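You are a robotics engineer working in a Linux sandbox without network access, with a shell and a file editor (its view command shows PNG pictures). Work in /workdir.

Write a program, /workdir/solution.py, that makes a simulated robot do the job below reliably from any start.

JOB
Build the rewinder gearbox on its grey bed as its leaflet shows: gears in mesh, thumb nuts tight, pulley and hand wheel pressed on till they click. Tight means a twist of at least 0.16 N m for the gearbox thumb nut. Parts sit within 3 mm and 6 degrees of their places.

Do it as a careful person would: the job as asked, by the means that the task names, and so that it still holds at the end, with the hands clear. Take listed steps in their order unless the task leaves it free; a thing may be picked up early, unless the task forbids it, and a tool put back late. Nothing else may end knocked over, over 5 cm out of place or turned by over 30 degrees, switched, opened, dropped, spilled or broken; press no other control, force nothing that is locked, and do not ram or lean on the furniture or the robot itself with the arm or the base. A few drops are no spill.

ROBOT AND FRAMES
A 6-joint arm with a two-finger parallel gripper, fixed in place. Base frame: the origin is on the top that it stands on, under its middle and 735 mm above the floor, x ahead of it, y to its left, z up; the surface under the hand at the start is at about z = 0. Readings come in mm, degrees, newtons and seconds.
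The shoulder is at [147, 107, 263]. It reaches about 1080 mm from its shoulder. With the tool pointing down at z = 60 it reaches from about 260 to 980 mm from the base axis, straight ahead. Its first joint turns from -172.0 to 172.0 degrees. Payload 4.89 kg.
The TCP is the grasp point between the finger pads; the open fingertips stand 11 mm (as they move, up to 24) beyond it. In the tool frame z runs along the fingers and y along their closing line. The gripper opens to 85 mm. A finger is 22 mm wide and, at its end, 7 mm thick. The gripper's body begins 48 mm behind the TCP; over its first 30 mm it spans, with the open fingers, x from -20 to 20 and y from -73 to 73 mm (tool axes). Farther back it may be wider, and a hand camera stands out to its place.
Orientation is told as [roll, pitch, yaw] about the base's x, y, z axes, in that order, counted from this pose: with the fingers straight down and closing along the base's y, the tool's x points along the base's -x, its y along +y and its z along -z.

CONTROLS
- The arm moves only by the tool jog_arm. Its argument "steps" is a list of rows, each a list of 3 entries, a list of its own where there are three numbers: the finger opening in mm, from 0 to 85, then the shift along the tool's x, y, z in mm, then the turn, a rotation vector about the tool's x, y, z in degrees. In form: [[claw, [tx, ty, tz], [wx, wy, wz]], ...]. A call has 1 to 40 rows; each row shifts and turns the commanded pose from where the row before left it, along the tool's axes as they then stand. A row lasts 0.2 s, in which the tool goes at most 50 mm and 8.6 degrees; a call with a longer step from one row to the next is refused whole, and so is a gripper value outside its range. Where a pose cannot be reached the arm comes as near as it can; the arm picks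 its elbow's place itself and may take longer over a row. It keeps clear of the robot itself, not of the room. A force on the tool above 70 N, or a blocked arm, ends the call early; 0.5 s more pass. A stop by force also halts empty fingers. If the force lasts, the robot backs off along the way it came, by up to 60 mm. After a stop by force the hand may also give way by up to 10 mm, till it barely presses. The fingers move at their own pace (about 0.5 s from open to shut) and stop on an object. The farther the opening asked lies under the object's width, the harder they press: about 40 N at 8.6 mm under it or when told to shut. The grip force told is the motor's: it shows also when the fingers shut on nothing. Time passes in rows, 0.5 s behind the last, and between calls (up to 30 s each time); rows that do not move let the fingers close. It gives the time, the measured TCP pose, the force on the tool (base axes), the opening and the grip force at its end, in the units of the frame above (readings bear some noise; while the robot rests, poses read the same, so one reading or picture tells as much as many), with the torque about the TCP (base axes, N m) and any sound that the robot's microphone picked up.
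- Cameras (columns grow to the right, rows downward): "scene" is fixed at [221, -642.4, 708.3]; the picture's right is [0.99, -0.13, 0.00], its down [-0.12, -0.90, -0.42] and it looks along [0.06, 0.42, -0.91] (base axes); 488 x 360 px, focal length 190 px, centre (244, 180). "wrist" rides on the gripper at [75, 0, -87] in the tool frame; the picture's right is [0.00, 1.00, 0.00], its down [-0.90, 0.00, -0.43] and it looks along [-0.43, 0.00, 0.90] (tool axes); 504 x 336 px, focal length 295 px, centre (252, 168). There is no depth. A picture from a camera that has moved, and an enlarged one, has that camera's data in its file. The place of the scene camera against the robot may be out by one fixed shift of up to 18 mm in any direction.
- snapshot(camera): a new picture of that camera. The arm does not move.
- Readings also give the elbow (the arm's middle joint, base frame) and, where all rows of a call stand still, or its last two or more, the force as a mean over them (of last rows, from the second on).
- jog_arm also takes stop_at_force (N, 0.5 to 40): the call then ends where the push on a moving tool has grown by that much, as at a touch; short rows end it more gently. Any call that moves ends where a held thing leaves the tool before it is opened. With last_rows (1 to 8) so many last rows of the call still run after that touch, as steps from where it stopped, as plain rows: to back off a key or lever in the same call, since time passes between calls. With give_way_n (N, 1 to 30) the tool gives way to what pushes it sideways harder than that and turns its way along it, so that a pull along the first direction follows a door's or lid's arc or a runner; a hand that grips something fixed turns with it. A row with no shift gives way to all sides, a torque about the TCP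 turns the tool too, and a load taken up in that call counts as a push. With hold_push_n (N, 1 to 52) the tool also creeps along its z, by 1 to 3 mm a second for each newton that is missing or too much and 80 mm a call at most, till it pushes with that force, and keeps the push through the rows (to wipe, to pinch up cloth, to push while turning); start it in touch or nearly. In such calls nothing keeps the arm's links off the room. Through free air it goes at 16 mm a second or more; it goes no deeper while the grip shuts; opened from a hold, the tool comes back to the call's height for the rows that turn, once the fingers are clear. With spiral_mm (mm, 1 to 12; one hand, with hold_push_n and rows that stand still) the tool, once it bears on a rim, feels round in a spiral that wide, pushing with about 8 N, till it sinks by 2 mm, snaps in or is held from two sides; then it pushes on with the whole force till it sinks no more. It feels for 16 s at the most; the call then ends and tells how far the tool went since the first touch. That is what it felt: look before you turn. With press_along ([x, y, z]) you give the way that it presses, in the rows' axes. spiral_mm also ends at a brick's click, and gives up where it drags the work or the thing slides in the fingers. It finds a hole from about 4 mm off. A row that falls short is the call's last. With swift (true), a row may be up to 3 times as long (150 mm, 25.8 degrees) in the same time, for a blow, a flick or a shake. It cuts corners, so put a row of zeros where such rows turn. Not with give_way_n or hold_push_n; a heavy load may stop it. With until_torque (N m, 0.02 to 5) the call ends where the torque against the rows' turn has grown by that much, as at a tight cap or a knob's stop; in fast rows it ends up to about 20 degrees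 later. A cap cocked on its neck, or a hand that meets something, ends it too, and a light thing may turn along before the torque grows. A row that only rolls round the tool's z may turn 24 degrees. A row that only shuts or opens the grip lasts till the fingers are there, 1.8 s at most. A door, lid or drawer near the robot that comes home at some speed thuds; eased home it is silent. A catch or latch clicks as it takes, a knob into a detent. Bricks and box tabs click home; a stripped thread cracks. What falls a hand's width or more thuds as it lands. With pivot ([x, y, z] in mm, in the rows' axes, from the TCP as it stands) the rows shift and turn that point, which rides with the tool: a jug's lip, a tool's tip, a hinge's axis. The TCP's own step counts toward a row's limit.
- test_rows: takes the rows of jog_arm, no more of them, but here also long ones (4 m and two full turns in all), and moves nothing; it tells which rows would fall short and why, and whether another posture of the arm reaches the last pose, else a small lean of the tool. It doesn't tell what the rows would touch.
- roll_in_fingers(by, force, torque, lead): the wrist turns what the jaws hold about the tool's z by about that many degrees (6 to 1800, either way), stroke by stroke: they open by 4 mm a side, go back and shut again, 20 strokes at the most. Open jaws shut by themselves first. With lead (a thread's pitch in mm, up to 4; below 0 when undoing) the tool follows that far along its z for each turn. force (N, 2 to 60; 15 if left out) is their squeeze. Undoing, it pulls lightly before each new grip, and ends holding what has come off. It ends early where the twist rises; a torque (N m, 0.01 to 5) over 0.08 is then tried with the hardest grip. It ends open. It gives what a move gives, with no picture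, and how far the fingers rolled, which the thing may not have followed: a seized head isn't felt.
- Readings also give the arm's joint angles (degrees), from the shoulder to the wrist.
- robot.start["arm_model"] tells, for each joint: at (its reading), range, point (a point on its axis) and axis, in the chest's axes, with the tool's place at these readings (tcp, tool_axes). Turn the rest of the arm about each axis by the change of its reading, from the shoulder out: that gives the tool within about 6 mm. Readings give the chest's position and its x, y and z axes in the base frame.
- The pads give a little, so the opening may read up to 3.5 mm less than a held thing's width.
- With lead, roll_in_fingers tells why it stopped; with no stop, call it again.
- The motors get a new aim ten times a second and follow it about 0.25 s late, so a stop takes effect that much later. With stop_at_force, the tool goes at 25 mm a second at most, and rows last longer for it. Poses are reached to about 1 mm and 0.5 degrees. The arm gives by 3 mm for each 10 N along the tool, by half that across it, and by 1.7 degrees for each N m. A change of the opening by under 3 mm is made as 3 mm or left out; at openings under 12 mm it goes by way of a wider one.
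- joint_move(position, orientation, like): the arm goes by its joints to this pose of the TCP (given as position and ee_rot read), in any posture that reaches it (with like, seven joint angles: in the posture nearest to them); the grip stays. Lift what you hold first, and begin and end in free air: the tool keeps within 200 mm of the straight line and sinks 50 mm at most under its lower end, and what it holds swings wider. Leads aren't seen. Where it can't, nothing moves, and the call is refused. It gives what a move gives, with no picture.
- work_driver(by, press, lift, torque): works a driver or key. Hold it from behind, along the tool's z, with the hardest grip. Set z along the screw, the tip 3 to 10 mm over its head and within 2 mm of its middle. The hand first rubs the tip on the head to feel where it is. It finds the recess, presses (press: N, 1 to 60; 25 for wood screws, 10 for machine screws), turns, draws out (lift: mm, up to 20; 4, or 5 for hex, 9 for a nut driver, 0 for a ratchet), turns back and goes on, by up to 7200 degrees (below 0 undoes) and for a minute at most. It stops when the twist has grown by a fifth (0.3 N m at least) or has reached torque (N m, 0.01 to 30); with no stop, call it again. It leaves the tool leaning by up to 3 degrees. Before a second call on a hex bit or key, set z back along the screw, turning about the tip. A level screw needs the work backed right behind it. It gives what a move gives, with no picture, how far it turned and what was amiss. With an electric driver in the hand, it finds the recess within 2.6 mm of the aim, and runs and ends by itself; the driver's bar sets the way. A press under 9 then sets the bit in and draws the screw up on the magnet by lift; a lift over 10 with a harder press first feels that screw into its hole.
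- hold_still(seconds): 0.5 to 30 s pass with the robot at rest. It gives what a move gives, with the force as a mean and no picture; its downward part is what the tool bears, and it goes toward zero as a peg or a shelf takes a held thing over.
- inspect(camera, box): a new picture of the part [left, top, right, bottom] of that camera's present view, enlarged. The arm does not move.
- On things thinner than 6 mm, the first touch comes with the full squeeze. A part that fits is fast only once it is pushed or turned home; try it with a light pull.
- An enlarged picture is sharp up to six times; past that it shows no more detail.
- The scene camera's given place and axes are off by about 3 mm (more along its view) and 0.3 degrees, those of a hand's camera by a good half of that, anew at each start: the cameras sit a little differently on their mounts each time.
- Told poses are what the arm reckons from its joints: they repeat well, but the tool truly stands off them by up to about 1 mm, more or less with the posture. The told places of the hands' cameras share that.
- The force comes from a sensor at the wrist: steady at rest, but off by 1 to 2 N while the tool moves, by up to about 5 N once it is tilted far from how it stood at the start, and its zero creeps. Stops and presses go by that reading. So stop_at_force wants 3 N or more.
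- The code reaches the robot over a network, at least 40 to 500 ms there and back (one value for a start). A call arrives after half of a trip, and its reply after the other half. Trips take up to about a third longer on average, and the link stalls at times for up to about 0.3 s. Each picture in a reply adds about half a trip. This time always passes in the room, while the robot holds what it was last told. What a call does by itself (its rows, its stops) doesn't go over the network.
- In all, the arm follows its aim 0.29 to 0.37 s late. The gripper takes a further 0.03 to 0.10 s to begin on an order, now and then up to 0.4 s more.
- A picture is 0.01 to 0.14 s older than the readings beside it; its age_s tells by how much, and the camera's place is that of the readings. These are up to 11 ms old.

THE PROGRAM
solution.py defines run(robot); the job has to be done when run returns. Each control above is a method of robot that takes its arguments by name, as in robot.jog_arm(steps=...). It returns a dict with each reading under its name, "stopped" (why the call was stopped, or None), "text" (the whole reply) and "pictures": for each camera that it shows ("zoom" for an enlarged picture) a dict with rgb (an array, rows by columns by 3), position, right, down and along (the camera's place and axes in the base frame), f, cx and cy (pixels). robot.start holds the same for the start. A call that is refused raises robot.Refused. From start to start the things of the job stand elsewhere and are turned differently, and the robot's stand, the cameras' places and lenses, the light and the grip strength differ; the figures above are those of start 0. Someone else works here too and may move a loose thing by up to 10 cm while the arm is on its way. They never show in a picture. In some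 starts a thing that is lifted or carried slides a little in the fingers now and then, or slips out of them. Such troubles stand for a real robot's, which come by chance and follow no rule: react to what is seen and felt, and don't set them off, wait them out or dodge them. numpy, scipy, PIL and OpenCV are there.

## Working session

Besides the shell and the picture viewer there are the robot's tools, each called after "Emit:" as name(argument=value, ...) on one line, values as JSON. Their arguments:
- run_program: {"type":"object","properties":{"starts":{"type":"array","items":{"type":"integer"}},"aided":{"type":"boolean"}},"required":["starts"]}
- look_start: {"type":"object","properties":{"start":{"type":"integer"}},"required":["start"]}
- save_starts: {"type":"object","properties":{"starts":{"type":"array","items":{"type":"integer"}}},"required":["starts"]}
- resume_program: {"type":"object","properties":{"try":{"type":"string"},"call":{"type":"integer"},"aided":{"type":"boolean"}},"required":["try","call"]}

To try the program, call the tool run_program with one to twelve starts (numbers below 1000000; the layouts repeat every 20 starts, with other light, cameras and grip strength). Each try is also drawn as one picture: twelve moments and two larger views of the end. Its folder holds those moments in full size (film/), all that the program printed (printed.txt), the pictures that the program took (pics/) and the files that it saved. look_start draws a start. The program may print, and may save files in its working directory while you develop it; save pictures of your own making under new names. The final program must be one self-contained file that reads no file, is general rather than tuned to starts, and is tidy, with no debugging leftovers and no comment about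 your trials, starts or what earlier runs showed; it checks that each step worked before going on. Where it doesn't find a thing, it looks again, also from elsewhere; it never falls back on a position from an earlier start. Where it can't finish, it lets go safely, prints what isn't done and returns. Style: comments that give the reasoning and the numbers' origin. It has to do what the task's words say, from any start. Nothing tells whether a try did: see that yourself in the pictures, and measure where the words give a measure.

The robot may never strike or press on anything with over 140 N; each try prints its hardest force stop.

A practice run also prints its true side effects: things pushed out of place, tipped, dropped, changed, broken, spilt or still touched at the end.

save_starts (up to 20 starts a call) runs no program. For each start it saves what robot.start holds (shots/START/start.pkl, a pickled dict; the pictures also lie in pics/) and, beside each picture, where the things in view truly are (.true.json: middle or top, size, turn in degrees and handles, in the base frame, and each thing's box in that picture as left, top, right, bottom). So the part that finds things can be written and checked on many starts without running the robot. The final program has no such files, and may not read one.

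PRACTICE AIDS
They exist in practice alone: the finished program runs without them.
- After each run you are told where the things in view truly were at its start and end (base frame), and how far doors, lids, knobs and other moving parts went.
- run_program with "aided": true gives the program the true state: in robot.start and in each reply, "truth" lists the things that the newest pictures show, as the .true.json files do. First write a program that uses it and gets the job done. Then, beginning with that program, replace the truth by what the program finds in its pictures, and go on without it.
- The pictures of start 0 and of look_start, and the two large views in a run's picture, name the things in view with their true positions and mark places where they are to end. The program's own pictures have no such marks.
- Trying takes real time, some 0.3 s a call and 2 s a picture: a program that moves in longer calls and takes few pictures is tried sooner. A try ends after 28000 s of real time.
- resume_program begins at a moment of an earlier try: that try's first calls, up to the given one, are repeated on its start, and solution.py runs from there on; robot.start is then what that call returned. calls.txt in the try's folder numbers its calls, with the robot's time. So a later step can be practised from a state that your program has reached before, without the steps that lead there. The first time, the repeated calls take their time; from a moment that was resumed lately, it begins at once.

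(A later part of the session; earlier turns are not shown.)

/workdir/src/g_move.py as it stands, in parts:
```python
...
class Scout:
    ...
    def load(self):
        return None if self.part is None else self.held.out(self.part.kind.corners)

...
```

View /workdir/view/a.png

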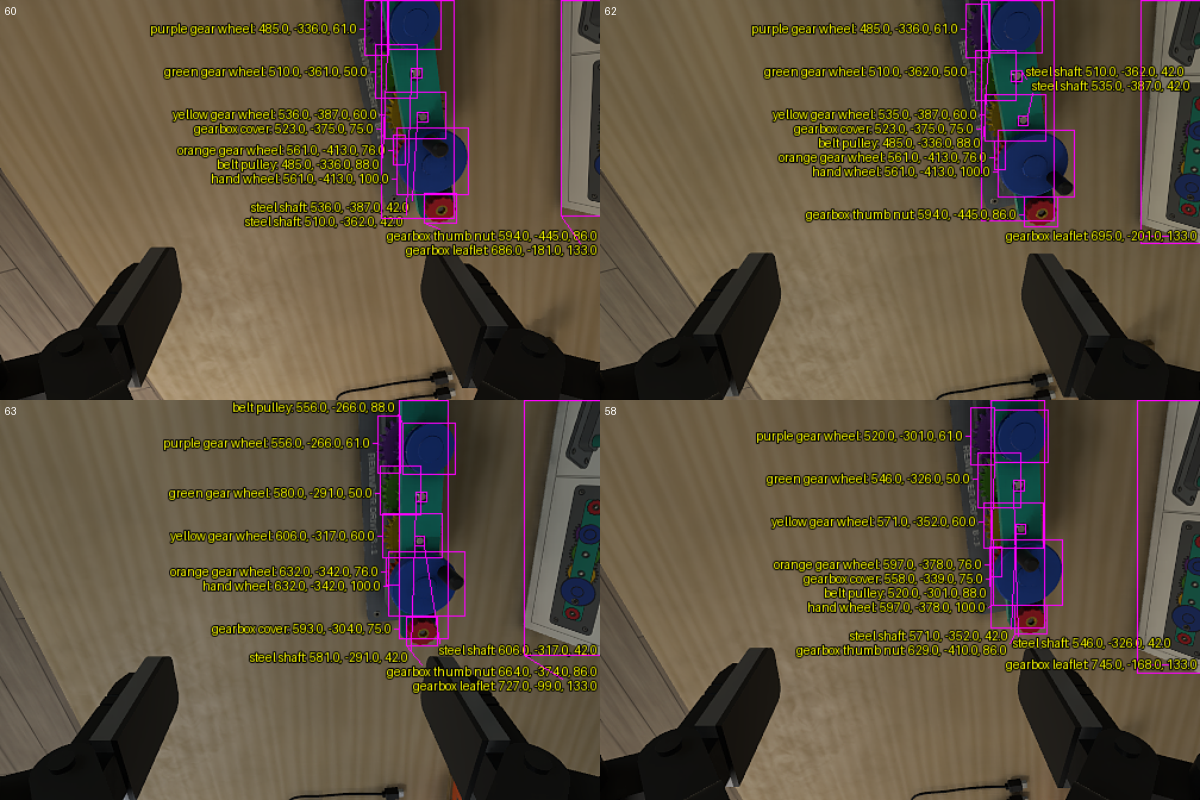

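```bash
cd /workdir; cat > /tmp/t12.py <<'EOF'
import glob,json,re,numpy as np,cv2,os
ends={55:((619,-305),(511,-305)),56:((619,-305),(511,-305)),57:((626,-195),(703,-271)),58:((520,-301),(597,-378)),59:((531,205),(639,205)),60:((485,-336),(561,-413)),
61:((591,-230),(667,-307)),62:((485,-336),(561,-413)),63:((556,-266),(632,-342)),64:((520,-302),(597,-378)),65:((520,-301),(597,-378)),66:((627,-195),(703,-272))}
tiles=[]
for s,(a,b) in ends.items():
    a,b=np.array(a,float),np.array(b,float); u=(b-a)/np.linalg.norm(b-a); nut=np.array([*(a-46*u),90])
    fs=sorted(glob.glob(f'runs/037_start{s}/pics/*.json'),key=lambda f:int(os.path.basename(f).split('_')[0]))
    tile=None
    for f in fs[::-1]:
        j=json.load(open(f))
        if 'scene' in f: continue
        q=np.array([j['right'],j['down'],j['along']])@(nut-j['position'])
        if q[2]<10: continue
        x,y=j['cx']+j['f']*q[0]/q[2],j['cy']+j['f']*q[1]/q[2]; r=j['f']*12/q[2]
        if r<x<504-r and r<y<336-r:
            im=cv2.imread(f[:-5]+'.png'); R=int(r*2.6)
            im=cv2.copyMakeBorder(im,R,R,R,R,0)[int(y):int(y)+2*R,int(x):int(x)+2*R]
            tile=cv2.resize(np.clip(im*1.5,0,255).astype(np.uint8),(200,200)); cv2.putText(tile,f"{s} #{os.path.basename(f).split('_')[0]}/{os.path.basename(fs[-1]).split('_')[0]}",(3,14),0,0.45,(0,255,255)); break
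    tiles.append(tile if tile is not None else np.zeros((200,200,3),np.uint8))
    # overviews (tool at z=310) after the first survey mean a search for a part
    w=[(int(os.path.basename(f).split('_')[0]),json.load(open(f))) for f in fs if 'wrist' in f]
    print(s,'late overviews at',[n for n,j in w if n>100 and j['position'][2]>340])
cv2.imwrite('view/a.png',np.vstack([np.hstack(tiles[:6]),np.hstack(tiles[6:])]))
EOF
python /tmp/t12.py
```

```text
55 late overviews at [530, 533, 536, 539]
56 late overviews at [262, 265]
57 late overviews at []
58 late overviews at [241, 244, 247]
59 late overviews at []
60 late overviews at [244, 247, 250]
61 late overviews at [525, 528, 531]
62 late overviews at []
63 late overviews at [356, 359]
64 late overviews at [389, 392, 395]
65 late overviews at [528, 531, 534]
66 late overviews at [404, 407, 410, 413]
```

View /workdir/view/a.png

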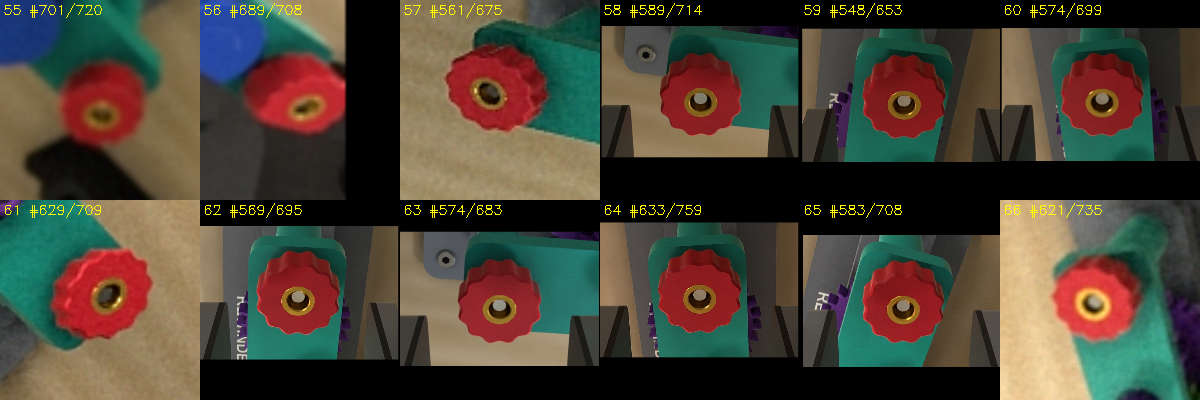

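```bash
cd /workdir && md5sum solution.py dev/final_v9.py.txt && wc -l solution.py && python -c "import ast;ast.parse(open('solution.py').read());print('parses')" && grep -nE "open\(|truth|pickle|\.save\(|imwrite|np\.load" solution.py | head; ls -d */ | head -30
```

```text
2f7f302a06f50e63846707a9bb0a4f70  solution.py
2f7f302a06f50e63846707a9bb0a4f70  dev/final_v9.py.txt
2238 solution.py
parses
dev/
pics/
runs/
shots/
src/
start0/
view/
```

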